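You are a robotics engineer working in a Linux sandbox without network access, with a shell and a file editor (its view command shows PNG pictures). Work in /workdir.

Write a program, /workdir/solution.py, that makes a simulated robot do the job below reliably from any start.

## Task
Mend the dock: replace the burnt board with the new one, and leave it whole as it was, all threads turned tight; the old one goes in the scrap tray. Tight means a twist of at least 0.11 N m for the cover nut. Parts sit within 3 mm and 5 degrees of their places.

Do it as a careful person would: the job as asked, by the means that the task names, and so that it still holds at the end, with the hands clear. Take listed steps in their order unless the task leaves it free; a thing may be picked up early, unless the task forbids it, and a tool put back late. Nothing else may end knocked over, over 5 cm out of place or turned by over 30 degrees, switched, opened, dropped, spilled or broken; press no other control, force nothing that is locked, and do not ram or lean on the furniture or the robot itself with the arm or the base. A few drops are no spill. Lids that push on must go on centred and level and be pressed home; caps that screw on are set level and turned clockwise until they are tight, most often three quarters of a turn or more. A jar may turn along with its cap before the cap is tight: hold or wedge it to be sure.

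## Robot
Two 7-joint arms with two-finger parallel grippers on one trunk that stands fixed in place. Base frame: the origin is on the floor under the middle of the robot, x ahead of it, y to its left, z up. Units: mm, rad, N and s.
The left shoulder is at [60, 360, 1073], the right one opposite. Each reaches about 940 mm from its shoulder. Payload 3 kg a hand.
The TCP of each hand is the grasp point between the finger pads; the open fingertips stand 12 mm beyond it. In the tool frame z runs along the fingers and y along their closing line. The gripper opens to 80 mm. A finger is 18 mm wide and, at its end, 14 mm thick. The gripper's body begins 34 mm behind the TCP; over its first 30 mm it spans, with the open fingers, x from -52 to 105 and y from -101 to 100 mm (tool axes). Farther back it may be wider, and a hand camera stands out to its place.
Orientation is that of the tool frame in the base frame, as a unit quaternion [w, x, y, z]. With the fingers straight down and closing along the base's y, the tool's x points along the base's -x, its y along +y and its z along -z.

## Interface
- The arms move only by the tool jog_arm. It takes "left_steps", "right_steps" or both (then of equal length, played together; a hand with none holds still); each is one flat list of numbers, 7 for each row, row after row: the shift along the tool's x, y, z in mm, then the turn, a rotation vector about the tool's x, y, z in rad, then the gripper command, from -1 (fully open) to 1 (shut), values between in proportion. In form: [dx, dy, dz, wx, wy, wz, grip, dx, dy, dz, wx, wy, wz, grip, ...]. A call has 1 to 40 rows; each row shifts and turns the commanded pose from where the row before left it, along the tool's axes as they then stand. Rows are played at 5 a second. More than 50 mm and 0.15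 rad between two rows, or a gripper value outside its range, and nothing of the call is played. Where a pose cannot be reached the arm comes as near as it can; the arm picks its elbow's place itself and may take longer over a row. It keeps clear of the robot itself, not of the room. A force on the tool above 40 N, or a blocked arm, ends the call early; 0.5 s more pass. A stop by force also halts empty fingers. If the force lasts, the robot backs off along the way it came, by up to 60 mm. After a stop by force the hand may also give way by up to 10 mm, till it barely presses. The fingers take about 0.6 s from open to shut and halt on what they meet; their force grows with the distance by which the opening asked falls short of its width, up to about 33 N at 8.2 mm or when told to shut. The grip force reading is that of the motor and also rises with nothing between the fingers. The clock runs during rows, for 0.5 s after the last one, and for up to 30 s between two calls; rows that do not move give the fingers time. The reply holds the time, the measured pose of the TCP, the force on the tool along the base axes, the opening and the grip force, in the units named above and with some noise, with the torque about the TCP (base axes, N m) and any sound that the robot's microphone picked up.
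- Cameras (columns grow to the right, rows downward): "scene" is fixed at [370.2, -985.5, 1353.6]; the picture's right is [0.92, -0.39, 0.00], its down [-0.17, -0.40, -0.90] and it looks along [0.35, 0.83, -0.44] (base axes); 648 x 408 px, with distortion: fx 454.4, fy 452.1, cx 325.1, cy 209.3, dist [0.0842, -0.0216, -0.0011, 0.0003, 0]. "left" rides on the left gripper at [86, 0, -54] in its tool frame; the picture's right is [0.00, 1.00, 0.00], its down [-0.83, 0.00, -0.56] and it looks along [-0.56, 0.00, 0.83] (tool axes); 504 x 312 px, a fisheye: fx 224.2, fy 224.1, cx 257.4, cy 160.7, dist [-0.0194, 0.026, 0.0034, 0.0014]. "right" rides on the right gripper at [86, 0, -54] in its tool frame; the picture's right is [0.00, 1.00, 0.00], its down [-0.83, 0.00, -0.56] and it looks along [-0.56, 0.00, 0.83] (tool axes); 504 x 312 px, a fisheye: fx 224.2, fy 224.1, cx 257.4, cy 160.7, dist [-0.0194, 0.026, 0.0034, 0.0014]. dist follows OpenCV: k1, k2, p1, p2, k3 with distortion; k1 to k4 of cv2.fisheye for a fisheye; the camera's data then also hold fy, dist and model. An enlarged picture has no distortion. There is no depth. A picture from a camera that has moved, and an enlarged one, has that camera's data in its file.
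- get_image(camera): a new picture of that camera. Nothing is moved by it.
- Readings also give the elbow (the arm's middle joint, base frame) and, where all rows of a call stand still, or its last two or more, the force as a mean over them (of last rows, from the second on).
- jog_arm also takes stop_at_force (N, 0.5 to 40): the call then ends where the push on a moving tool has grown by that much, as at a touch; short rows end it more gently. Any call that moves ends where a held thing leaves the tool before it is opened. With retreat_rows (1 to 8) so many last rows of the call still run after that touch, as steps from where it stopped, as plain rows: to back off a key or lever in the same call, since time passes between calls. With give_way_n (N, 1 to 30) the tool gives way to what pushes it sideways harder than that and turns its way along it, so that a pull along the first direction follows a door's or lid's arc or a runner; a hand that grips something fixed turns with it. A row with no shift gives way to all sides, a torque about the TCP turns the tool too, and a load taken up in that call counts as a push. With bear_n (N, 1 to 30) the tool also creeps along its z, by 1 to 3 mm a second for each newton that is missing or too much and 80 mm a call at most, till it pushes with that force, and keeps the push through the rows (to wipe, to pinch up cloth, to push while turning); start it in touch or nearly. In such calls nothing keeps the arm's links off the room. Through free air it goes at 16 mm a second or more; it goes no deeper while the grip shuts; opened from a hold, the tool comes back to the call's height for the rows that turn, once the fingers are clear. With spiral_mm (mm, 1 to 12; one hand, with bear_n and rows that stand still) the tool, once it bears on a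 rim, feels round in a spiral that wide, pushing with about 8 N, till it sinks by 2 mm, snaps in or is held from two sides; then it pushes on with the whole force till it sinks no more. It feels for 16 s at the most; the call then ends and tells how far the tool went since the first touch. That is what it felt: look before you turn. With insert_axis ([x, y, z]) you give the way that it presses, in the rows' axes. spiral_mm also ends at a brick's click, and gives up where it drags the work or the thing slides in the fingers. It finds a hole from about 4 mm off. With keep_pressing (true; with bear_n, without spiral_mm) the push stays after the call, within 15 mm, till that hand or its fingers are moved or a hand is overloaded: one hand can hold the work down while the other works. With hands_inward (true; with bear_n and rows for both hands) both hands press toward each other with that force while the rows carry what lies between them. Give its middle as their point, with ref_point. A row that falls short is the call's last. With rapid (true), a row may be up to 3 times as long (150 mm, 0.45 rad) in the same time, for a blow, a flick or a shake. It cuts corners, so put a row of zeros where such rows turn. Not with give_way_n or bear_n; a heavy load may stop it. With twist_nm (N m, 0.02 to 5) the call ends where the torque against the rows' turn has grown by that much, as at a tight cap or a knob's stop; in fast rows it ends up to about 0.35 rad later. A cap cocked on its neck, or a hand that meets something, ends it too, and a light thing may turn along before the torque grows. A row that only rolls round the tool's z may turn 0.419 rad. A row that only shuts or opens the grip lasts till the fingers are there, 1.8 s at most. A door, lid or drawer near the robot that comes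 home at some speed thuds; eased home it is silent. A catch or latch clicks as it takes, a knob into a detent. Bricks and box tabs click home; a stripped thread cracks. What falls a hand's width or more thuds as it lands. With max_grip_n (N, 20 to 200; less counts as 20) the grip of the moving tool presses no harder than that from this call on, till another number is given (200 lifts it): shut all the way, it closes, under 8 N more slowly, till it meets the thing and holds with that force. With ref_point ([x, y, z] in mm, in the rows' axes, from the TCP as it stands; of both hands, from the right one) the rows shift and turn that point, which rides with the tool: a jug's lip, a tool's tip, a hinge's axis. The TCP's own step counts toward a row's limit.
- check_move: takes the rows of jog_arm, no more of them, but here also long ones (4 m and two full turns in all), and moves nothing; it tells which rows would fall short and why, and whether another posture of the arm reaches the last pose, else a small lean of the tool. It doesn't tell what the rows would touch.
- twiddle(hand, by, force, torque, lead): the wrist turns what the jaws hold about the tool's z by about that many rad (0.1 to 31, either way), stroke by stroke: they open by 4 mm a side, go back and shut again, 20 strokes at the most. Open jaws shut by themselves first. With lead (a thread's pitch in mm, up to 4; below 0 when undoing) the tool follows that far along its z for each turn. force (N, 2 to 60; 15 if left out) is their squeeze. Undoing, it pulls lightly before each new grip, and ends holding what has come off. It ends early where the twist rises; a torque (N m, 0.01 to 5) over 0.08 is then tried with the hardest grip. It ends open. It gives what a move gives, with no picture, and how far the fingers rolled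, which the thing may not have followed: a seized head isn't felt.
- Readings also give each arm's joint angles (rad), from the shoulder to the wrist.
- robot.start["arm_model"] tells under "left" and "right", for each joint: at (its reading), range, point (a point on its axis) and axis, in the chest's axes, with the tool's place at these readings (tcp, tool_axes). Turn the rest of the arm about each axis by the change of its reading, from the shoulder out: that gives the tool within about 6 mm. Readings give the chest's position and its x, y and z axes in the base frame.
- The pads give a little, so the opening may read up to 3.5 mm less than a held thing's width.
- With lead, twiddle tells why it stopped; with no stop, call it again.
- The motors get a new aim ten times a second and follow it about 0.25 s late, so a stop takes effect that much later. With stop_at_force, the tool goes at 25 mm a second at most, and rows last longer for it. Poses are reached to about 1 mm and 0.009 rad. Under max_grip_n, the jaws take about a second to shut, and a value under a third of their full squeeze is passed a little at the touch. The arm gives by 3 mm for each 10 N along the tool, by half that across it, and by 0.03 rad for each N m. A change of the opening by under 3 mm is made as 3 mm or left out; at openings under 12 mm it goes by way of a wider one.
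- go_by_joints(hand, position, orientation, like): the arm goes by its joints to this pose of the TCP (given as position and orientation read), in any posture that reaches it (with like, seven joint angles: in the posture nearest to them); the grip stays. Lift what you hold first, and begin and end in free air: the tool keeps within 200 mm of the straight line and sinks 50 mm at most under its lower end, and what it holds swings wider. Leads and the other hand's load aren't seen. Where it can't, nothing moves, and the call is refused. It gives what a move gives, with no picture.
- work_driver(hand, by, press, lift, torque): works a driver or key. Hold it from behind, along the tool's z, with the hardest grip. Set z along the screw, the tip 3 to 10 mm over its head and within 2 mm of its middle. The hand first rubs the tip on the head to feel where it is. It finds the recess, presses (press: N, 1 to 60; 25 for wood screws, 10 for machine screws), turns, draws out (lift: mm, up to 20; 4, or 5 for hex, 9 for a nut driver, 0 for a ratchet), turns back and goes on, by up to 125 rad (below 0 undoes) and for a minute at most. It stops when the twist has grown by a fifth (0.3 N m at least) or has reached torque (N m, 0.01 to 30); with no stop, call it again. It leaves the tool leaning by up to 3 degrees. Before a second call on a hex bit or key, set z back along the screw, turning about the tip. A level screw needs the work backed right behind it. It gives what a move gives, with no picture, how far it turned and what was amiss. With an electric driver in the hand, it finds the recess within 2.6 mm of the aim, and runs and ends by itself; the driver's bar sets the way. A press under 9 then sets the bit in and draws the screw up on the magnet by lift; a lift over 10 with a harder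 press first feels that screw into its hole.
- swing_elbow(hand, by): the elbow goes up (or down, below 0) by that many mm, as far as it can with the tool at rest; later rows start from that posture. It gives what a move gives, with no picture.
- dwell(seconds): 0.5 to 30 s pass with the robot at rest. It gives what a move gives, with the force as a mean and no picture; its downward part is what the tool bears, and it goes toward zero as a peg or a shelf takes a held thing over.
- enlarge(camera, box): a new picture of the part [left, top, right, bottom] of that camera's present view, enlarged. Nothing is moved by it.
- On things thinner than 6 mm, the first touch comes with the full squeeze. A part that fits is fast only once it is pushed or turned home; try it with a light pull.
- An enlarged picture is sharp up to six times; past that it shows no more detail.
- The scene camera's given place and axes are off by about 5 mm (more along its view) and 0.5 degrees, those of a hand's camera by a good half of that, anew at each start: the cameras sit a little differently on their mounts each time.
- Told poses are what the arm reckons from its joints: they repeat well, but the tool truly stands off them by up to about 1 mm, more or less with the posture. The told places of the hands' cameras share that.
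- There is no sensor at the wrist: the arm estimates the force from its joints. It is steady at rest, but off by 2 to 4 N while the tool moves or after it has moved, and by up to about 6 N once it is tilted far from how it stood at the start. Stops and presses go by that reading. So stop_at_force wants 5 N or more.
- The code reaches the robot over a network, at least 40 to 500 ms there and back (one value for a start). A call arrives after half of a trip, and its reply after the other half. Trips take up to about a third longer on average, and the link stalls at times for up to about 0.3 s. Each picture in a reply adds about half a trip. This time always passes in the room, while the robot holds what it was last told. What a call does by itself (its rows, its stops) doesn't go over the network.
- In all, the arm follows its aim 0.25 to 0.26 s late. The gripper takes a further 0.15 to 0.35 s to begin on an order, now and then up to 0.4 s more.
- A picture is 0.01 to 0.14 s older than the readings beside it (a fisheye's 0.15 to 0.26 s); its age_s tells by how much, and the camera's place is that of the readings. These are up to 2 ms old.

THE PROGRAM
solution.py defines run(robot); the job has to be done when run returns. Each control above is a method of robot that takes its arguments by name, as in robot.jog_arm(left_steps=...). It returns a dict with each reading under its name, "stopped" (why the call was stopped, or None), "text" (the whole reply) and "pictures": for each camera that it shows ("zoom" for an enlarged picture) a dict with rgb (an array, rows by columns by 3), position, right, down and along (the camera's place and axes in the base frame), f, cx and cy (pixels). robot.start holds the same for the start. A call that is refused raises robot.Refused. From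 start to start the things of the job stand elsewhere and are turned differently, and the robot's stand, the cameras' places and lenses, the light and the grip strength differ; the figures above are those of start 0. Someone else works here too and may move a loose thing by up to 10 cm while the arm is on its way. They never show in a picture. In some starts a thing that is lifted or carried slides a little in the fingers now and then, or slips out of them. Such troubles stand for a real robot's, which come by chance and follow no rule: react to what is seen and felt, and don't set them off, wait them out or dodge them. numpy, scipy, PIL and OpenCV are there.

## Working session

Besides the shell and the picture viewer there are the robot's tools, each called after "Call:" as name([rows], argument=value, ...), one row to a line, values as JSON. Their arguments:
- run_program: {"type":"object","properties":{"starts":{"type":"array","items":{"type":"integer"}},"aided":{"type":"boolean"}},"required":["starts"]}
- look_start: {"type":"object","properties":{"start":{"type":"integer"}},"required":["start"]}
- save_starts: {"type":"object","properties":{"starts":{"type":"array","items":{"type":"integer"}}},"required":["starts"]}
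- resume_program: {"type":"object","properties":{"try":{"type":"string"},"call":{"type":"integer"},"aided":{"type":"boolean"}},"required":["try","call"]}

Start 0 reads:
clock: 0.0
left_position: [581.4, 346.7, 1145.9]
left_orientation: [0.0, 0.0, 1.0, 0.0]
left_force: [0.0, 0.0, 0.0]
left_torque: [0.0, 0.0, 0.0]
left_width: 79.9
left_finger_force: 0.0
left_joint angles: [0.017, -0.124, 0.007, 2.018, 0.002, 1.248, 0.024]
left_elbow: [102.9, 359.0, 1397.1]
right_position: [559.5, -164.2, 1141.1]
right_orientation: [0.0, 0.0, 1.0, 0.0]
right_force: [0.0, 0.0, 0.0]
right_torque: [0.0, 0.0, 0.0]
right_width: 79.9
right_finger_force: 0.1
right_joint angles: [0.288, -0.075, 0.084, 1.976, 0.007, 1.241, 0.368]
right_elbow: [114.0, -336.8, 1393.9]
chest position: [0.0, 0.0, 1073.0]
chest axes: [[1.0, 0.0, 0.0], [0.0, 1.0, 0.0], [0.0, 0.0, 1.0]]
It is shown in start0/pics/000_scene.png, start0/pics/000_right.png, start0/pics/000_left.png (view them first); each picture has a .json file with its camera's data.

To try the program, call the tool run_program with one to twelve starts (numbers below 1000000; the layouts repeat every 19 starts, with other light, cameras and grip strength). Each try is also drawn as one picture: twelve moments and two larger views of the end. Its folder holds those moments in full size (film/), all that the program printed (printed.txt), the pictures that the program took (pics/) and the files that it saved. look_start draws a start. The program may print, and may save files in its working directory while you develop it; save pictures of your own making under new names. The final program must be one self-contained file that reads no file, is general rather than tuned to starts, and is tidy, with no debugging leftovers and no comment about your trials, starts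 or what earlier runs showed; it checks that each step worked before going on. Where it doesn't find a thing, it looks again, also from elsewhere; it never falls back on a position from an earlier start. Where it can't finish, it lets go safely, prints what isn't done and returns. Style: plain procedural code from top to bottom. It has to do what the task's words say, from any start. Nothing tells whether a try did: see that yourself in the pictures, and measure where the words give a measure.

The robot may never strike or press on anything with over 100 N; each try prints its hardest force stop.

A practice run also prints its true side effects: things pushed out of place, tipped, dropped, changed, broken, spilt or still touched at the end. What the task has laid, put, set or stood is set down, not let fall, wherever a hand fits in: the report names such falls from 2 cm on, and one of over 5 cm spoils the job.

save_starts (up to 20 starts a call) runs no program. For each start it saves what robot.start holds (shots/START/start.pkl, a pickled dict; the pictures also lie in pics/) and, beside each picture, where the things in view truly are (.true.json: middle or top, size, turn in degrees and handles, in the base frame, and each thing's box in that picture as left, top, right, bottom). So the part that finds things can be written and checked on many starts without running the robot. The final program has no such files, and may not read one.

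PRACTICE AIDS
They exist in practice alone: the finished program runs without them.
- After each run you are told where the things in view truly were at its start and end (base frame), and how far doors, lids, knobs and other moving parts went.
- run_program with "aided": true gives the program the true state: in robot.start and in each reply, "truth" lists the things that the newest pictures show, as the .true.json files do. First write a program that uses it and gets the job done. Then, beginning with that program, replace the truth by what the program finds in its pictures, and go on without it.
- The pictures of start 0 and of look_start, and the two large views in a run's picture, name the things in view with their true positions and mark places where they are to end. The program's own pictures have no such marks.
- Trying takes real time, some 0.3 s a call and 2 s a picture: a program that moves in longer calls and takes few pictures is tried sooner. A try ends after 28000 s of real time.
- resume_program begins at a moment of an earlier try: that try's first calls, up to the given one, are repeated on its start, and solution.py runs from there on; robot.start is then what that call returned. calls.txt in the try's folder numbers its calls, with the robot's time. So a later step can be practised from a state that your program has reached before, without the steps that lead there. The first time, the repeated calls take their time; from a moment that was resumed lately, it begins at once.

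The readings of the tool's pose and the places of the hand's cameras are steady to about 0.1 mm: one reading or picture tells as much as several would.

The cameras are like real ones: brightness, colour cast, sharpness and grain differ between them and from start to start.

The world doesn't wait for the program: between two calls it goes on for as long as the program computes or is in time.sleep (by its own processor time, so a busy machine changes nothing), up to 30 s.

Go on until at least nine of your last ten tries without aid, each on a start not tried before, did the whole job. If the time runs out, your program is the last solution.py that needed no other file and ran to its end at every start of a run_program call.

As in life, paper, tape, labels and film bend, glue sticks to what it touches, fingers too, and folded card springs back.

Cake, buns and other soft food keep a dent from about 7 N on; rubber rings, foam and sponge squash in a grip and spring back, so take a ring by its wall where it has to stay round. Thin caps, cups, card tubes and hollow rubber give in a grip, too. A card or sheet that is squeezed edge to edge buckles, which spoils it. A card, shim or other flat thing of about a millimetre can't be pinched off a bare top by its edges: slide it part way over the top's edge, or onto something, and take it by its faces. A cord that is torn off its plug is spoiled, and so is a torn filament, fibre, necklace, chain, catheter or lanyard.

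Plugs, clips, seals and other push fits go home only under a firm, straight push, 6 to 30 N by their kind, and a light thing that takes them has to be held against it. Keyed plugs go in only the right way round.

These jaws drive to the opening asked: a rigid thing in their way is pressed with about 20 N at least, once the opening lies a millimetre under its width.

```bash
cd /workdir; ls -laR . | head -50; for f in start0/pics/*.json; do echo $f; cat $f; echo; done; nproc; python3 -c "import cv2, numpy, scipy; print(cv2.__version__, numpy.__version__, scipy.__version__)"
```

```text
.:
total 16
drwxr-xr-x  4 agent agent 4096 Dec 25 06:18 .
drwxr-xr-x 22 root  root  4096 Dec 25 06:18 ..
drwxr-xr-x  2 agent agent 4096 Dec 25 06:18 pics
drwxr-xr-x  3 agent agent 4096 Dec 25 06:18 start0

./pics:
total 8
drwxr-xr-x 2 agent agent 4096 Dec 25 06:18 .
drwxr-xr-x 4 agent agent 4096 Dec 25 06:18 ..

./start0:
total 12
drwxr-xr-x 3 agent agent 4096 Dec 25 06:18 .
drwxr-xr-x 4 agent agent 4096 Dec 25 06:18 ..
drwxr-xr-x 2 agent agent 4096 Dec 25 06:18 pics

./start0/pics:
total 788
drwxr-xr-x 2 agent agent   4096 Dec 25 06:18 .
drwxr-xr-x 3 agent agent   4096 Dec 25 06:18 ..
-rw-r--r-- 1 agent agent    268 Jan  1  1970 000_left.json
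-rw-r--r-- 1 agent agent 197149 Jan  1  1970 000_left.png
-rw-r--r-- 1 agent agent    268 Jan  1  1970 000_right.json
-rw-r--r-- 1 agent agent 222480 Jan  1  1970 000_right.png
-rw-r--r-- 1 agent agent    276 Jan  1  1970 000_scene.json
-rw-r--r-- 1 agent agent 360150 Jan  1  1970 000_scene.png
start0/pics/000_left.json
{"position": [495.5, 347.0, 1200.6], "right": [-0.0019, 1.0, 0.0007], "down": [0.8262, 0.0011, 0.5633], "along": [0.5633, 0.0016, -0.8262], "f": 224.2, "cx": 257.4, "cy": 160.7, "fy": 224.1, "dist": [-0.0194, 0.026, 0.0034, 0.0014], "model": "fisheye", "age_s": 0.175}
start0/pics/000_right.json
{"position": [473.7, -163.9, 1196.3], "right": [-0.002, 1.0, 0.0005], "down": [0.8265, 0.0013, 0.5629], "along": [0.5629, 0.0016, -0.8265], "f": 224.2, "cx": 257.4, "cy": 160.7, "fy": 224.1, "dist": [-0.0194, 0.026, 0.0034, 0.0014], "model": "fisheye", "age_s": 0.189}
start0/pics/000_scene.json
{"position": [370.2, -985.5, 1353.6], "right": [0.9219, -0.3875, 0.0], "down": [-0.1696, -0.4035, -0.8991], "along": [0.3484, 0.8289, -0.4377], "f": 454.4, "cx": 325.1, "cy": 209.3, "fy": 452.1, "dist": [0.0842, -0.0216, -0.0011, 0.0003, 0], "model": "radial", "age_s": 0.086}
2
4.12.0 2.3.5 1.16.1
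```

View /workdir/start0/pics/000_scene.png

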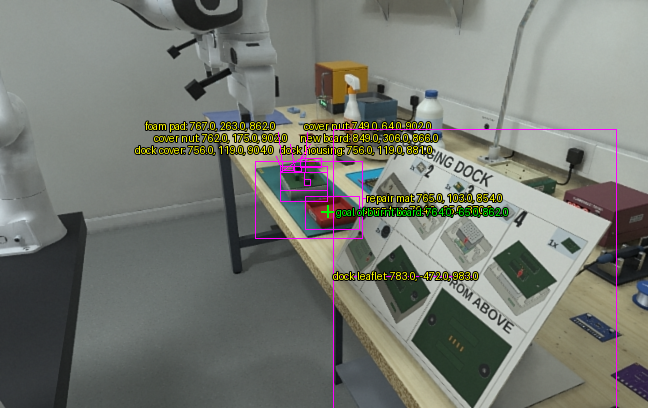

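View /workdir/start0/pics/000_right.png

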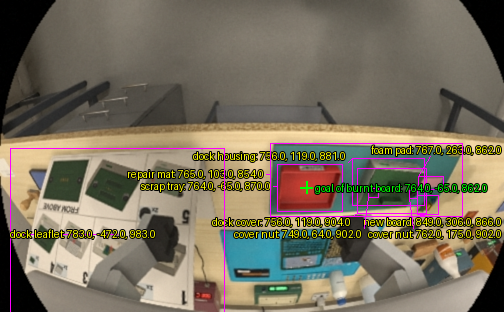

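View /workdir/start0/pics/000_left.png

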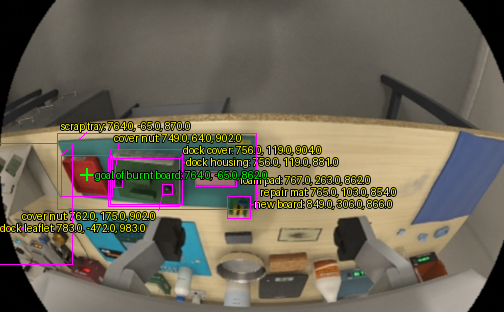

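Call:
save_starts(starts=[0,1,2,3,4,5,6,7,8,9,10,11,12,13,14,15,16,17,18])

```text
shots/0: start.pkl, pics/000_scene.true.json, pics/000_right.true.json, pics/000_left.true.json
shots/1: start.pkl, pics/000_scene.true.json, pics/000_right.true.json, pics/000_left.true.json
shots/2: start.pkl, pics/000_scene.true.json, pics/000_right.true.json, pics/000_left.true.json
shots/3: start.pkl, pics/000_scene.true.json, pics/000_right.true.json, pics/000_left.true.json
shots/4: start.pkl, pics/000_scene.true.json, pics/000_right.true.json, pics/000_left.true.json
shots/5: start.pkl, pics/000_scene.true.json, pics/000_right.true.json, pics/000_left.true.json
shots/6: start.pkl, pics/000_scene.true.json, pics/000_right.true.json, pics/000_left.true.json
shots/7: start.pkl, pics/000_scene.true.json, pics/000_right.true.json, pics/000_left.true.json
shots/8: start.pkl, pics/000_scene.true.json, pics/000_right.true.json, pics/000_left.true.json
shots/9: start.pkl, pics/000_scene.true.json, pics/000_right.true.json, pics/000_left.true.json
shots/10: start.pkl, pics/000_scene.true.json, pics/000_right.true.json, pics/000_left.true.json
shots/11: start.pkl, pics/000_scene.true.json, pics/000_right.true.json, pics/000_left.true.json
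shots/12: start.pkl, pics/000_scene.true.json, pics/000_right.true.json, pics/000_left.true.json
shots/13: start.pkl, pics/000_scene.true.json, pics/000_right.true.json, pics/000_left.true.json
shots/14: start.pkl, pics/000_scene.true.json, pics/000_right.true.json, pics/000_left.true.json
shots/15: start.pkl, pics/000_scene.true.json, pics/000_right.true.json, pics/000_left.true.json
shots/16: start.pkl, pics/000_scene.true.json, pics/000_right.true.json, pics/000_left.true.json
shots/17: start.pkl, pics/000_scene.true.json, pics/000_right.true.json, pics/000_left.true.json
shots/18: start.pkl, pics/000_scene.true.json, pics/000_right.true.json, pics/000_left.true.json
```

```bash
cd /workdir; ls shots/0 shots/0/pics; cat shots/0/pics/000_scene.true.json; echo; cat shots/0/pics/000_left.true.json; python3 -c "
import pickle
d=pickle.load(open('shots/0/start.pkl','rb'))
for k,v in d.items():
    if k=='pictures':
        for c,p in v.items(): print(c,{a:(b.shape if a=='rgb' else b) for a,b in p.items()})
    else: print(k,repr(v))
"
```

```text
shots/0:
pics
start.pkl

shots/0/pics:
000_left.json
000_left.png
000_left.true.json
000_right.json
000_right.png
000_right.true.json
000_scene.json
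000_scene.png
000_scene.true.json
{"time_s": 0.0, "things": [{"name": "dock housing", "centre": [756.0, 119.0, 881.0], "size": [140.0, 100.0, 47.0], "yaw": -96.0, "tilt": 0, "foot_top_z": [858.0, 905.0], "box": [280, 172, 327, 201]}, {"name": "new board", "centre": [849.0, 306.0, 866.0], "size": [60.0, 42.0, 16.0], "yaw": 170.0, "tilt": 0, "foot_top_z": [858.0, 874.0], "box": [300, 158, 321, 167]}, {"name": "dock cover", "centre": [756.0, 119.0, 904.0], "size": [140.0, 100.0, 22.0], "yaw": -96.0, "tilt": 0, "foot_top_z": [893.0, 915.0], "box": [280, 166, 327, 190]}, {"name": "cover nut", "centre": [762.0, 175.0, 902.0], "size": [18.0, 18.0, 11.0], "yaw": -96.0, "tilt": 0, "foot_top_z": [897.0, 908.0], "box": [294, 166, 301, 171]}, {"name": "cover nut", "centre": [749.0, 64.0, 902.0], "size": [18.0, 18.0, 11.0], "yaw": -96.0, "tilt": 0, "foot_top_z": [897.0, 908.0], "box": [304, 179, 310, 185]}, {"name": "scrap tray", "top": [764.0, -65.0, 862.0], "size": [104.0, 90.0], "yaw": -91.0}, {"name": "foam pad", "centre": [767.0, 263.0, 862.0], "size": [80.0, 30.0, 8.0], "yaw": -91.0, "tilt": 0, "foot_top_z": [858.0, 866.0], "box": [282, 166, 293, 170]}, {"name": "scrap tray", "centre": [764.0, -65.0, 870.0], "size": [115.0, 100.0, 24.0], "yaw": -91.0, "tilt": 0, "foot_top_z": [858.0, 882.0], "box": [305, 196, 359, 229]}, {"name": "repair mat", "centre": [765.0, 103.0, 854.0], "size": [480.0, 180.0, 8.0], "yaw": -91.0, "tilt": 0, "foot_top_z": [850.0, 858.0], "box": [255, 161, 362, 238]}, {"name": "dock leaflet", "centre": [783.0, -472.0, 983.0], "size": [420.0, 193.0, 265.0], "yaw": -88.0, "tilt": 0, "foot_top_z": [850.0, 1115.0], "box": [333, 129, 616, 424]}]}
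{"time_s": 0.0, "things": [{"name": "dock housing", "centre": [756.0, 119.0, 881.0], "size": [140.0, 100.0, 47.0], "yaw": -96.0, "tilt": 0, "foot_top_z": [858.0, 905.0], "box": [110, 149, 182, 204]}, {"name": "new board", "centre": [849.0, 306.0, 866.0], "size": [60.0, 42.0, 16.0], "yaw": 170.0, "tilt": 0, "foot_top_z": [858.0, 874.0], "box": [227, 196, 250, 218]}, {"name": "dock cover", "centre": [756.0, 119.0, 904.0], "size": [140.0, 100.0, 22.0], "yaw": -96.0, "tilt": 0, "foot_top_z": [893.0, 915.0], "box": [108, 158, 179, 206]}, {"name": "cover nut", "centre": [762.0, 175.0, 902.0], "size": [18.0, 18.0, 11.0], "yaw": -96.0, "tilt": 0, "foot_top_z": [897.0, 908.0], "box": [162, 184, 172, 194]}, {"name": "cover nut", "centre": [749.0, 64.0, 902.0], "size": [18.0, 18.0, 11.0], "yaw": -96.0, "tilt": 0, "foot_top_z": [897.0, 908.0], "box": [114, 177, 122, 187]}, {"name": "scrap tray", "top": [764.0, -65.0, 862.0], "size": [104.0, 90.0], "yaw": -91.0}, {"name": "foam pad", "centre": [767.0, 263.0, 862.0], "size": [80.0, 30.0, 8.0], "yaw": -91.0, "tilt": 0, "foot_top_z": [858.0, 866.0], "box": [195, 171, 236, 186]}, {"name": "scrap tray", "centre": [764.0, -65.0, 870.0], "size": [115.0, 100.0, 24.0], "yaw": -91.0, "tilt": 0, "foot_top_z": [858.0, 882.0], "box": [61, 155, 112, 196]}, {"name": "repair mat", "centre": [765.0, 103.0, 854.0], "size": [480.0, 180.0, 8.0], "yaw": -91.0, "tilt": 0, "foot_top_z": [850.0, 858.0], "box": [57, 133, 256, 209]}, {"name": "dock leaflet", "centre": [783.0, -472.0, 983.0], "size": [420.0, 193.0, 265.0], "yaw": -88.0, "tilt": 0, "foot_top_z": [850.0, 1115.0], "box": [-4, 143, 72, 264]}]}stopped None
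text 'clock: 0.0\nleft_position: [581.4, 346.7, 1145.9]\nleft_orientation: [0.0, 0.0, 1.0, 0.0]\nleft_force: [0.0, 0.0, 0.0]\nleft_torque: [0.0, 0.0, 0.0]\nleft_width: 79.9\nleft_finger_force: 0.0\nleft_joint angles: [0.017, -0.124, 0.007, 2.018, 0.002, 1.248, 0.024]\nleft_elbow: [102.9, 359.0, 1397.1]\nright_position: [559.5, -164.2, 1141.1]\nright_orientation: [0.0, 0.0, 1.0, 0.0]\nright_force: [0.0, 0.0, 0.0]\nright_torque: [0.0, 0.0, 0.0]\nright_width: 79.9\nright_finger_force: 0.1\nright_joint angles: [0.288, -0.075, 0.084, 1.976, 0.007, 1.241, 0.368]\nright_elbow: [114.0, -336.8, 1393.9]\nchest position: [0.0, 0.0, 1073.0]\nchest axes: [[1.0, 0.0, 0.0], [0.0, 1.0, 0.0], [0.0, 0.0, 1.0]]'
clock 0.0
left_position [581.4, 346.7, 1145.9]
left_orientation [0.0, 0.0, 1.0, 0.0]
left_force [0.0, 0.0, 0.0]
left_torque [0.0, 0.0, 0.0]
left_width 79.9
left_finger_force 0.0
left_joint angles [0.017, -0.124, 0.007, 2.018, 0.002, 1.248, 0.024]
left_elbow [102.9, 359.0, 1397.1]
right_position [559.5, -164.2, 1141.1]
right_orientation [0.0, 0.0, 1.0, 0.0]
right_force [0.0, 0.0, 0.0]
right_torque [0.0, 0.0, 0.0]
right_width 79.9
right_finger_force 0.1
right_joint angles [0.288, -0.075, 0.084, 1.976, 0.007, 1.241, 0.368]
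right_elbow [114.0, -336.8, 1393.9]
chest position [0.0, 0.0, 1073.0]
chest axes [[1.0, 0.0, 0.0], [0.0, 1.0, 0.0], [0.0, 0.0, 1.0]]
scene {'position': array([ 370.2, -985.5, 1353.6]), 'right': array([ 0.9219, -0.3875,  0.    ]), 'down': array([-0.1696, -0.4035, -0.8991]), 'along': array([ 0.3484,  0.8289, -0.4377]), 'f': 454.4, 'cx': 325.1, 'cy': 209.3, 'fy': 452.1, 'dist': array([ 0.0842, -0.0216, -0.0011,  0.0003,  0.    ]), 'model': 'radial', 'age_s': 0.086, 'rgb': (408, 648, 3)}
right {'position': array([ 473.7, -163.9, 1196.3]), 'right': array([-2.e-03,  1.e+00,  5.e-04]), 'down': array([0.8265, 0.0013, 0.5629]), 'along': array([ 0.5629,  0.0016, -0.8265]), 'f': 224.2, 'cx': 257.4, 'cy': 160.7, 'fy': 224.1, 'dist': array([-0.0194,  0.026 ,  0.0034,  0.0014]), 'model': 'fisheye', 'age_s': 0.189, 'rgb': (312, 504, 3)}
left {'position': array([ 495.5,  347. , 1200.6]), 'right': array([-1.9e-03,  1.0e+00,  7.0e-04]), 'down': array([0.8262, 0.0011, 0.5633]), 'along': array([ 0.5633,  0.0016, -0.8262]), 'f': 224.2, 'cx': 257.4, 'cy': 160.7, 'fy': 224.1, 'dist': array([-0.0194,  0.026 ,  0.0034,  0.0014]), 'model': 'fisheye', 'age_s': 0.175, 'rgb': (312, 504, 3)}
arm_model {'left': {'at': [0.01728, -0.12305, 0.00785, 2.01708, 0.00087, 1.24739, 0.02461], 'range': [[-2.86234, 2.86234], [-1.72788, 1.72788], [-2.86234, 2.86234], [0.10472, 3.03687], [-2.86234, 2.86234], [-0.57596, 3.12414], [-3.64774, 2.07694]], 'point': [[60.0, 360.0, 0.0], [60.0, 360.0, 0.0], [21.2, 360.7, 313.6], [103.0, 358.6, 323.7], [493.2, 348.9, 280.0], [493.2, 348.9, 280.0], [581.2, 346.7, 173.0]], 'axis': [[0.0, 0.0, -1.0], [0.0173, 0.9999, 0.0], [0.1228, -0.0021, -0.9924], [0.025, 0.9997, 0.001], [-0.9479, 0.0234, 0.3176], [0.0247, 0.9997, 0.0001], [-0.0002, -0.0001, 1.0]], 'slides': [False, False,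 False, False, False, False, False], 'tcp': [581.3, 346.7, 73.0], 'tool_axes': [[-1.0, 0.0001, -0.0002], [0.0001, 1.0, 0.0001], [0.0002, 0.0001, -1.0]]}, 'right': {'at': [0.2878, -0.07505, 0.08325, 1.97536, 0.00663, 1.2411, 0.36844], 'range': [[-2.86234, 2.86234], [-1.72788, 1.72788], [-2.86234, 2.86234], [0.10472, 3.03687], [-2.86234, 2.86234], [-0.57596, 3.12414], [-3.64774, 2.07694]], 'point': [[60.0, -360.0, 0.0], [60.0, -360.0, 0.0], [37.3, -366.7, 315.1], [113.9, -336.9, 321.3], [477.6, -195.8, 274.9], [477.6, -195.8, 274.9], [559.6, -164.1, 167.9]], 'axis': [[0.0, 0.0, 1.0], [-0.2838, 0.9589, 0.0], [-0.0719, -0.0213, 0.9972], [-0.3624, 0.932, -0.0062], [0.8825, 0.3409, -0.3239], [-0.3604, 0.9328, 0.0], [-0.0002, -0.0001, -1.0]], 'slides': [False, False, False, False, False, False, False], 'tcp': [559.6, -164.1, 67.9], 'tool_axes': [[-1.0, -0.0002, 0.0002], [-0.0002, 1.0, -0.0001], [-0.0002, -0.0001, -1.0]]}}
```

```bash
cd /workdir; python3 -c "
import json,pickle
for s in range(19):
    d=pickle.load(open(f'shots/{s}/start.pkl','rb'))
    T={}
    for c in ['scene','left','right']:
        for t in json.load(open(f'shots/{s}/pics/000_{c}.true.json'))['things']:
            if 'centre' in t: T[(t['name'],tuple(t['centre']))]=t
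    print('start',s,d['left_position'],d['right_position'],d['chest position'],d['pictures']['scene']['position'])
    for k in sorted(T): print('    ',k[0],k[1],T[k]['size'],T[k]['yaw'],T[k]['tilt'],T[k]['foot_top_z'])
"; python3 -c "
import cv2,numpy as np
for c in ['scene','left','right']:
    ims=[cv2.imread(f'/workdir/shots/{s}/pics/000_{c}.png') for s in range(12)]
    cv2.imwrite(f'/workdir/pics/all_{c}.png',np.vstack([np.hstack(ims[i*3:i*3+3]) for i in range(4)]))
"
```

```text
start 0 [581.4, 346.7, 1145.9] [559.5, -164.2, 1141.1] [0.0, 0.0, 1073.0] [ 370.2 -985.5 1353.6]
     cover nut (749.0, 64.0, 902.0) [18.0, 18.0, 11.0] -96.0 0 [897.0, 908.0]
     cover nut (762.0, 175.0, 902.0) [18.0, 18.0, 11.0] -96.0 0 [897.0, 908.0]
     dock cover (756.0, 119.0, 904.0) [140.0, 100.0, 22.0] -96.0 0 [893.0, 915.0]
     dock housing (756.0, 119.0, 881.0) [140.0, 100.0, 47.0] -96.0 0 [858.0, 905.0]
     dock leaflet (783.0, -472.0, 983.0) [420.0, 193.0, 265.0] -88.0 0 [850.0, 1115.0]
     foam pad (767.0, 263.0, 862.0) [80.0, 30.0, 8.0] -91.0 0 [858.0, 866.0]
     new board (849.0, 306.0, 866.0) [60.0, 42.0, 16.0] 170.0 0 [858.0, 874.0]
     repair mat (765.0, 103.0, 854.0) [480.0, 180.0, 8.0] -91.0 0 [850.0, 858.0]
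     scrap tray (764.0, -65.0, 870.0) [115.0, 100.0, 24.0] -91.0 0 [858.0, 882.0]
start 1 [440.4, 360.4, 1112.8] [625.9, -124.8, 1180.2] [-0.0, 0.1, 1073.1] [1135.1 -678.2 1647.7]
     cover nut (648.0, 85.0, 902.0) [18.0, 18.0, 11.0] -95.0 0 [897.0, 908.0]
     cover nut (658.0, 197.0, 902.0) [18.0, 18.0, 11.0] -95.0 0 [897.0, 908.0]
     dock cover (653.0, 141.0, 904.0) [140.0, 100.0, 22.0] -95.0 0 [893.0, 915.0]
     dock housing (653.0, 141.0, 881.0) [140.0, 100.0, 47.0] -95.0 0 [858.0, 905.0]
     dock leaflet (629.0, -429.0, 983.0) [420.0, 193.0, 265.0] -89.0 0 [850.0, 1115.0]
     foam pad (633.0, 287.0, 862.0) [80.0, 30.0, 8.0] -90.0 0 [858.0, 866.0]
     front panel (880.0, 17.0, 856.0) [131.0, 175.0, 6.0] -86.0 0 [853.0, 859.0]
     needle file (781.0, 109.0, 855.0) [143.0, 7.0, 5.0] -90.0 0 [853.0, 858.0]
     new board (640.0, 360.0, 866.0) [60.0, 42.0, 16.0] -21.0 0 [858.0, 874.0]
     repair mat (634.0, 127.0, 854.0) [480.0, 180.0, 8.0] -90.0 0 [850.0, 858.0]
     scrap tray (611.0, -26.0, 870.0) [115.0, 100.0, 24.0] -152.0 0 [858.0, 882.0]
start 2 [526.4, 191.2, 1141.6] [544.3, -320.9, 1128.9] [-0.0, 0.1, 1073.1] [ -58.1 -887.3 1376.9]
     cover glass (820.0, 360.0, 851.0) [113.0, 58.0, 2.0] -94.0 0 [850.0, 852.0]
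     cover nut (634.0, -110.0, 902.0) [18.0, 18.0, 11.0] -97.0 0 [897.0, 908.0]
     cover nut (647.0, 1.0, 902.0) [18.0, 18.0, 11.0] -97.0 0 [897.0, 908.0]
     dock cover (640.0, -55.0, 904.0) [140.0, 100.0, 22.0] -97.0 0 [893.0, 915.0]
     dock housing (640.0, -55.0, 881.0) [140.0, 100.0, 47.0] -97.0 0 [858.0, 905.0]
     dock leaflet (634.0, -588.0, 983.0) [420.0, 193.0, 265.0] -94.0 0 [850.0, 1115.0]
     foam pad (654.0, 117.0, 862.0) [80.0, 30.0, 8.0] -95.0 0 [858.0, 866.0]
     needle file (781.0, -41.0, 855.0) [143.0, 7.0, 5.0] -90.0 0 [853.0, 858.0]
     new board (698.0, 86.0, 866.0) [60.0, 42.0, 16.0] -105.0 0 [858.0, 874.0]
     printed spacer block (820.0, 200.0, 857.0) [70.0, 36.0, 14.0] -85.0 0 [850.0, 864.0]
     repair mat (640.0, -43.0, 854.0) [480.0, 180.0, 8.0] -95.0 0 [850.0, 858.0]
     scrap tray (626.0, -210.0, 870.0) [115.0, 100.0, 24.0] -95.0 0 [858.0, 882.0]
start 3 [472.6, 296.8, 1100.5] [586.9, -82.3, 1204.5] [-0.1, 0.0, 1073.1] [ -75.2   10.8 1525.8]
     cover nut (739.0, 193.0, 902.0) [18.0, 18.0, 11.0] -85.0 0 [897.0, 908.0]
     cover nut (749.0, 81.0, 902.0) [18.0, 18.0, 11.0] -85.0 0 [897.0, 908.0]
     dock cover (744.0, 137.0, 904.0) [140.0, 100.0, 22.0] -85.0 0 [893.0, 915.0]
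     dock housing (744.0, 137.0, 881.0) [140.0, 100.0, 47.0] -85.0 0 [858.0, 905.0]
     dock leaflet (721.0, -356.0, 983.0) [420.0, 193.0, 265.0] -89.0 0 [850.0, 1115.0]
     foam pad (723.0, 289.0, 862.0) [80.0, 30.0, 8.0] -88.0 0 [858.0, 866.0]
     new board (788.0, 355.0, 866.0) [60.0, 42.0, 16.0] 14.0 0 [858.0, 874.0]
     repair mat (728.0, 130.0, 854.0) [480.0, 180.0, 8.0] -88.0 0 [850.0, 858.0]
     scrap tray (746.0, -9.0, 870.0) [115.0, 100.0, 24.0] 179.0 0 [858.0, 882.0]
start 4 [519.0, 370.2, 1102.8] [529.6, -73.4, 1138.4] [-0.0, -0.1, 1073.2] [ -76.6   19.4 1526.3]
     cover nut (793.0, 254.0, 902.0) [18.0, 18.0, 11.0] -90.0 0 [897.0, 908.0]
     dock cover (794.0, 198.0, 904.0) [140.0, 100.0, 22.0] -90.0 0 [893.0, 915.0]
     dock housing (794.0, 198.0, 881.0) [140.0, 100.0, 47.0] -90.0 0 [858.0, 905.0]
     dock leaflet (771.0, -380.0, 983.0) [420.0, 193.0, 265.0] -91.0 0 [850.0, 1115.0]
     foam pad (791.0, 332.0, 862.0) [80.0, 30.0, 8.0] -94.0 0 [858.0, 866.0]
     new board (867.0, 352.0, 866.0) [60.0, 42.0, 16.0] -77.0 0 [858.0, 874.0]
     repair mat (781.0, 173.0, 854.0) [480.0, 180.0, 8.0] -94.0 0 [850.0, 858.0]
     scrap tray (768.0, 50.0, 870.0) [115.0, 100.0, 24.0] -175.0 0 [858.0, 882.0]
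start 5 [624.4, 282.1, 1101.9] [487.7, -208.4, 1117.9] [-0.1, 0.1, 1073.0] [ -60.4 -905.7 1212.6]
     cover glass (820.0, 410.0, 851.0) [113.0, 58.0, 2.0] -94.0 0 [850.0, 852.0]
     cover nut (607.0, 4.0, 902.0) [18.0, 18.0, 11.0] -96.0 0 [897.0, 908.0]
     cover nut (618.0, 115.0, 902.0) [18.0, 18.0, 11.0] -96.0 0 [897.0, 908.0]
     dock cover (612.0, 59.0, 904.0) [140.0, 100.0, 22.0] -96.0 0 [893.0, 915.0]
     dock housing (612.0, 59.0, 881.0) [140.0, 100.0, 47.0] -96.0 0 [858.0, 905.0]
     dock leaflet (616.0, -490.0, 983.0) [420.0, 193.0, 265.0] -91.0 0 [850.0, 1115.0]
     foam pad (616.0, 201.0, 862.0) [80.0, 30.0, 8.0] -91.0 0 [858.0, 866.0]
     keyboard circuit board (846.0, 23.0, 857.0) [80.0, 125.0, 7.0] -88.0 0 [853.0, 860.0]
     needle file (781.0, 9.0, 855.0) [143.0, 7.0, 5.0] -90.0 0 [853.0, 858.0]
     new board (630.0, 251.0, 872.0) [60.0, 42.0, 16.0] -40.0 11 [857.0, 886.0]
     printed spacer block (820.0, 250.0, 857.0) [70.0, 36.0, 14.0] -85.0 0 [850.0, 864.0]
     repair mat (614.0, 41.0, 854.0) [480.0, 180.0, 8.0] -91.0 0 [850.0, 858.0]
     sanding block (940.0, 390.0, 865.0) [110.0, 62.0, 30.0] -86.0 0 [850.0, 880.0]
     scrap tray (594.0, -91.0, 870.0) [115.0, 100.0, 24.0] 90.0 0 [858.0, 882.0]
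     steel parts dish (950.0, 250.0, 871.0) [150.0, 146.0, 42.0] -90.0 0 [850.0, 892.0]
start 6 [509.6, 198.5, 1201.2] [550.0, -202.2, 1163.9] [0.1, 0.1, 1073.0] [1203.1 -756.6 1677.7]
     cover nut (671.0, -22.0, 902.0) [18.0, 18.0, 11.0] -93.0 0 [897.0, 908.0]
     cover nut (677.0, 90.0, 902.0) [18.0, 18.0, 11.0] -93.0 0 [897.0, 908.0]
     dock cover (674.0, 34.0, 904.0) [140.0, 100.0, 22.0] -93.0 0 [893.0, 915.0]
     dock housing (674.0, 34.0, 881.0) [140.0, 100.0, 47.0] -93.0 0 [858.0, 905.0]
     dock leaflet (681.0, -497.0, 983.0) [420.0, 193.0, 265.0] -89.0 0 [850.0, 1115.0]
     foam pad (689.0, 162.0, 862.0) [80.0, 30.0, 8.0] -94.0 0 [858.0, 866.0]
     new board (774.0, -8.0, 864.0) [60.0, 42.0, 16.0] -166.0 11 [850.0, 879.0]
     repair mat (676.0, 2.0, 854.0) [480.0, 180.0, 8.0] -94.0 0 [850.0, 858.0]
     scrap tray (720.0, -134.0, 870.0) [115.0, 100.0, 24.0] 61.0 0 [858.0, 882.0]
start 7 [483.2, 181.5, 1192.7] [459.5, -250.5, 1167.3] [0.2, -0.0, 1073.0] [  255.1 -1045.8  1166.9]
     cover nut (726.0, 34.0, 902.0) [18.0, 18.0, 11.0] -89.0 0 [897.0, 908.0]
     cover nut (728.0, -78.0, 902.0) [18.0, 18.0, 11.0] -89.0 0 [897.0, 908.0]
     dock cover (727.0, -22.0, 904.0) [140.0, 100.0, 22.0] -89.0 0 [893.0, 915.0]
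     dock housing (727.0, -22.0, 881.0) [140.0, 100.0, 47.0] -89.0 0 [858.0, 905.0]
     dock leaflet (732.0, -499.0, 983.0) [420.0, 193.0, 265.0] -94.0 0 [850.0, 1115.0]
     foam pad (722.0, 156.0, 862.0) [80.0, 30.0, 8.0] -86.0 0 [858.0, 866.0]
     new board (645.0, 121.0, 866.0) [60.0, 42.0, 16.0] 22.0 0 [858.0, 874.0]
     scrap tray (744.0, -171.0, 870.0) [115.0, 100.0, 24.0] -86.0 0 [858.0, 882.0]
start 8 [546.9, 260.6, 1121.9] [626.9, -280.6, 1109.1] [0.1, 0.1, 1073.1] [ 100.6  601.1 1329.3]
     cover nut (720.0, -35.0, 902.0) [18.0, 18.0, 11.0] -90.0 0 [897.0, 908.0]
     cover nut (721.0, 77.0, 902.0) [18.0, 18.0, 11.0] -90.0 0 [897.0, 908.0]
     dock cover (721.0, 21.0, 904.0) [140.0, 100.0, 22.0] -90.0 0 [893.0, 915.0]
     dock housing (721.0, 21.0, 881.0) [140.0, 100.0, 47.0] -90.0 0 [858.0, 905.0]
     dock leaflet (750.0, -512.0, 983.0) [420.0, 193.0, 265.0] -91.0 0 [850.0, 1115.0]
     foam pad (745.0, 162.0, 862.0) [80.0, 30.0, 8.0] -92.0 0 [858.0, 866.0]
     new board (727.0, 281.0, 858.0) [60.0, 42.0, 16.0] -156.0 0 [850.0, 866.0]
     repair mat (738.0, 3.0, 854.0) [480.0, 180.0, 8.0] -92.0 0 [850.0, 858.0]
     scrap tray (690.0, -135.0, 870.0) [115.0, 100.0, 24.0] 71.0 0 [858.0, 882.0]
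start 9 [497.5, 300.8, 1159.9] [529.6, -205.1, 1158.3] [-0.2, 0.0, 1073.0] [1093.9 -658.4 1760.4]
     cover glass (770.0, 410.0, 851.0) [113.0, 58.0, 2.0] -94.0 0 [850.0, 852.0]
     cover nut (603.0, 19.0, 902.0) [18.0, 18.0, 11.0] -92.0 0 [897.0, 908.0]
     cover nut (607.0, 131.0, 902.0) [18.0, 18.0, 11.0] -92.0 0 [897.0, 908.0]
     dock cover (605.0, 75.0, 904.0) [140.0, 100.0, 22.0] -92.0 0 [893.0, 915.0]
     dock housing (605.0, 75.0, 881.0) [140.0, 100.0, 47.0] -92.0 0 [858.0, 905.0]
     dock leaflet (585.0, -510.0, 983.0) [420.0, 193.0, 265.0] -90.0 0 [850.0, 1115.0]
     foam pad (591.0, 201.0, 862.0) [80.0, 30.0, 8.0] -90.0 0 [858.0, 866.0]
     front panel (830.0, -83.0, 856.0) [131.0, 175.0, 6.0] -86.0 0 [853.0, 859.0]
     needle file (731.0, 9.0, 855.0) [143.0, 7.0, 5.0] -90.0 0 [853.0, 858.0]
     new board (503.0, 164.0, 866.0) [60.0, 42.0, 16.0] 142.0 0 [858.0, 874.0]
     printed spacer block (770.0, 250.0, 857.0) [70.0, 36.0, 14.0] -85.0 0 [850.0, 864.0]
     repair mat (591.0, 41.0, 854.0) [480.0, 180.0, 8.0] -90.0 0 [850.0, 858.0]
     scrap tray (591.0, -127.0, 870.0) [115.0, 100.0, 24.0] -90.0 0 [858.0, 882.0]
start 10 [602.6, 326.9, 1123.6] [639.1, -267.6, 1109.5] [0.1, -0.1, 1073.0] [   6.5  627.2 1187.8]
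     antistatic zip bag (919.0, -83.0, 857.0) [94.0, 64.0, 8.0] -86.0 0 [853.0, 861.0]
     cover glass (820.0, 410.0, 851.0) [113.0, 58.0, 2.0] -94.0 0 [850.0, 852.0]
     cover nut (627.0, 124.0, 902.0) [18.0, 18.0, 11.0] -89.0 0 [897.0, 908.0]
     cover nut (629.0, 12.0, 902.0) [18.0, 18.0, 11.0] -89.0 0 [897.0, 908.0]
     dock cover (628.0, 68.0, 904.0) [140.0, 100.0, 22.0] -89.0 0 [893.0, 915.0]
     dock housing (628.0, 68.0, 881.0) [140.0, 100.0, 47.0] -89.0 0 [858.0, 905.0]
     dock leaflet (637.0, -497.0, 983.0) [420.0, 193.0, 265.0] -94.0 0 [850.0, 1115.0]
     foam pad (622.0, 199.0, 862.0) [80.0, 30.0, 8.0] -86.0 0 [858.0, 866.0]
     front panel (880.0, -83.0, 856.0) [131.0, 175.0, 6.0] -86.0 0 [853.0, 859.0]
     needle file (781.0, 9.0, 855.0) [143.0, 7.0, 5.0] -90.0 0 [853.0, 858.0]
     new board (665.0, 186.0, 870.0) [60.0, 42.0, 16.0] 14.0 8 [858.0, 882.0]
     printed spacer block (820.0, 250.0, 857.0) [70.0, 36.0, 14.0] -85.0 0 [850.0, 864.0]
     repair mat (635.0, 39.0, 854.0) [480.0, 180.0, 8.0] -86.0 0 [850.0, 858.0]
     scrap tray (605.0, -102.0, 870.0) [115.0, 100.0, 24.0] -154.0 0 [858.0, 882.0]Traceback (most recent call last):
  File "<string>", line 10, in <module>
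    for k in sorted(T): print('    ',k[0],k[1],T[k]['size'],T[k]['yaw'],T[k]['tilt'],T[k]['foot_top_z'])
                                               ~~~~^^^^^^^^
KeyError: 'size'
```

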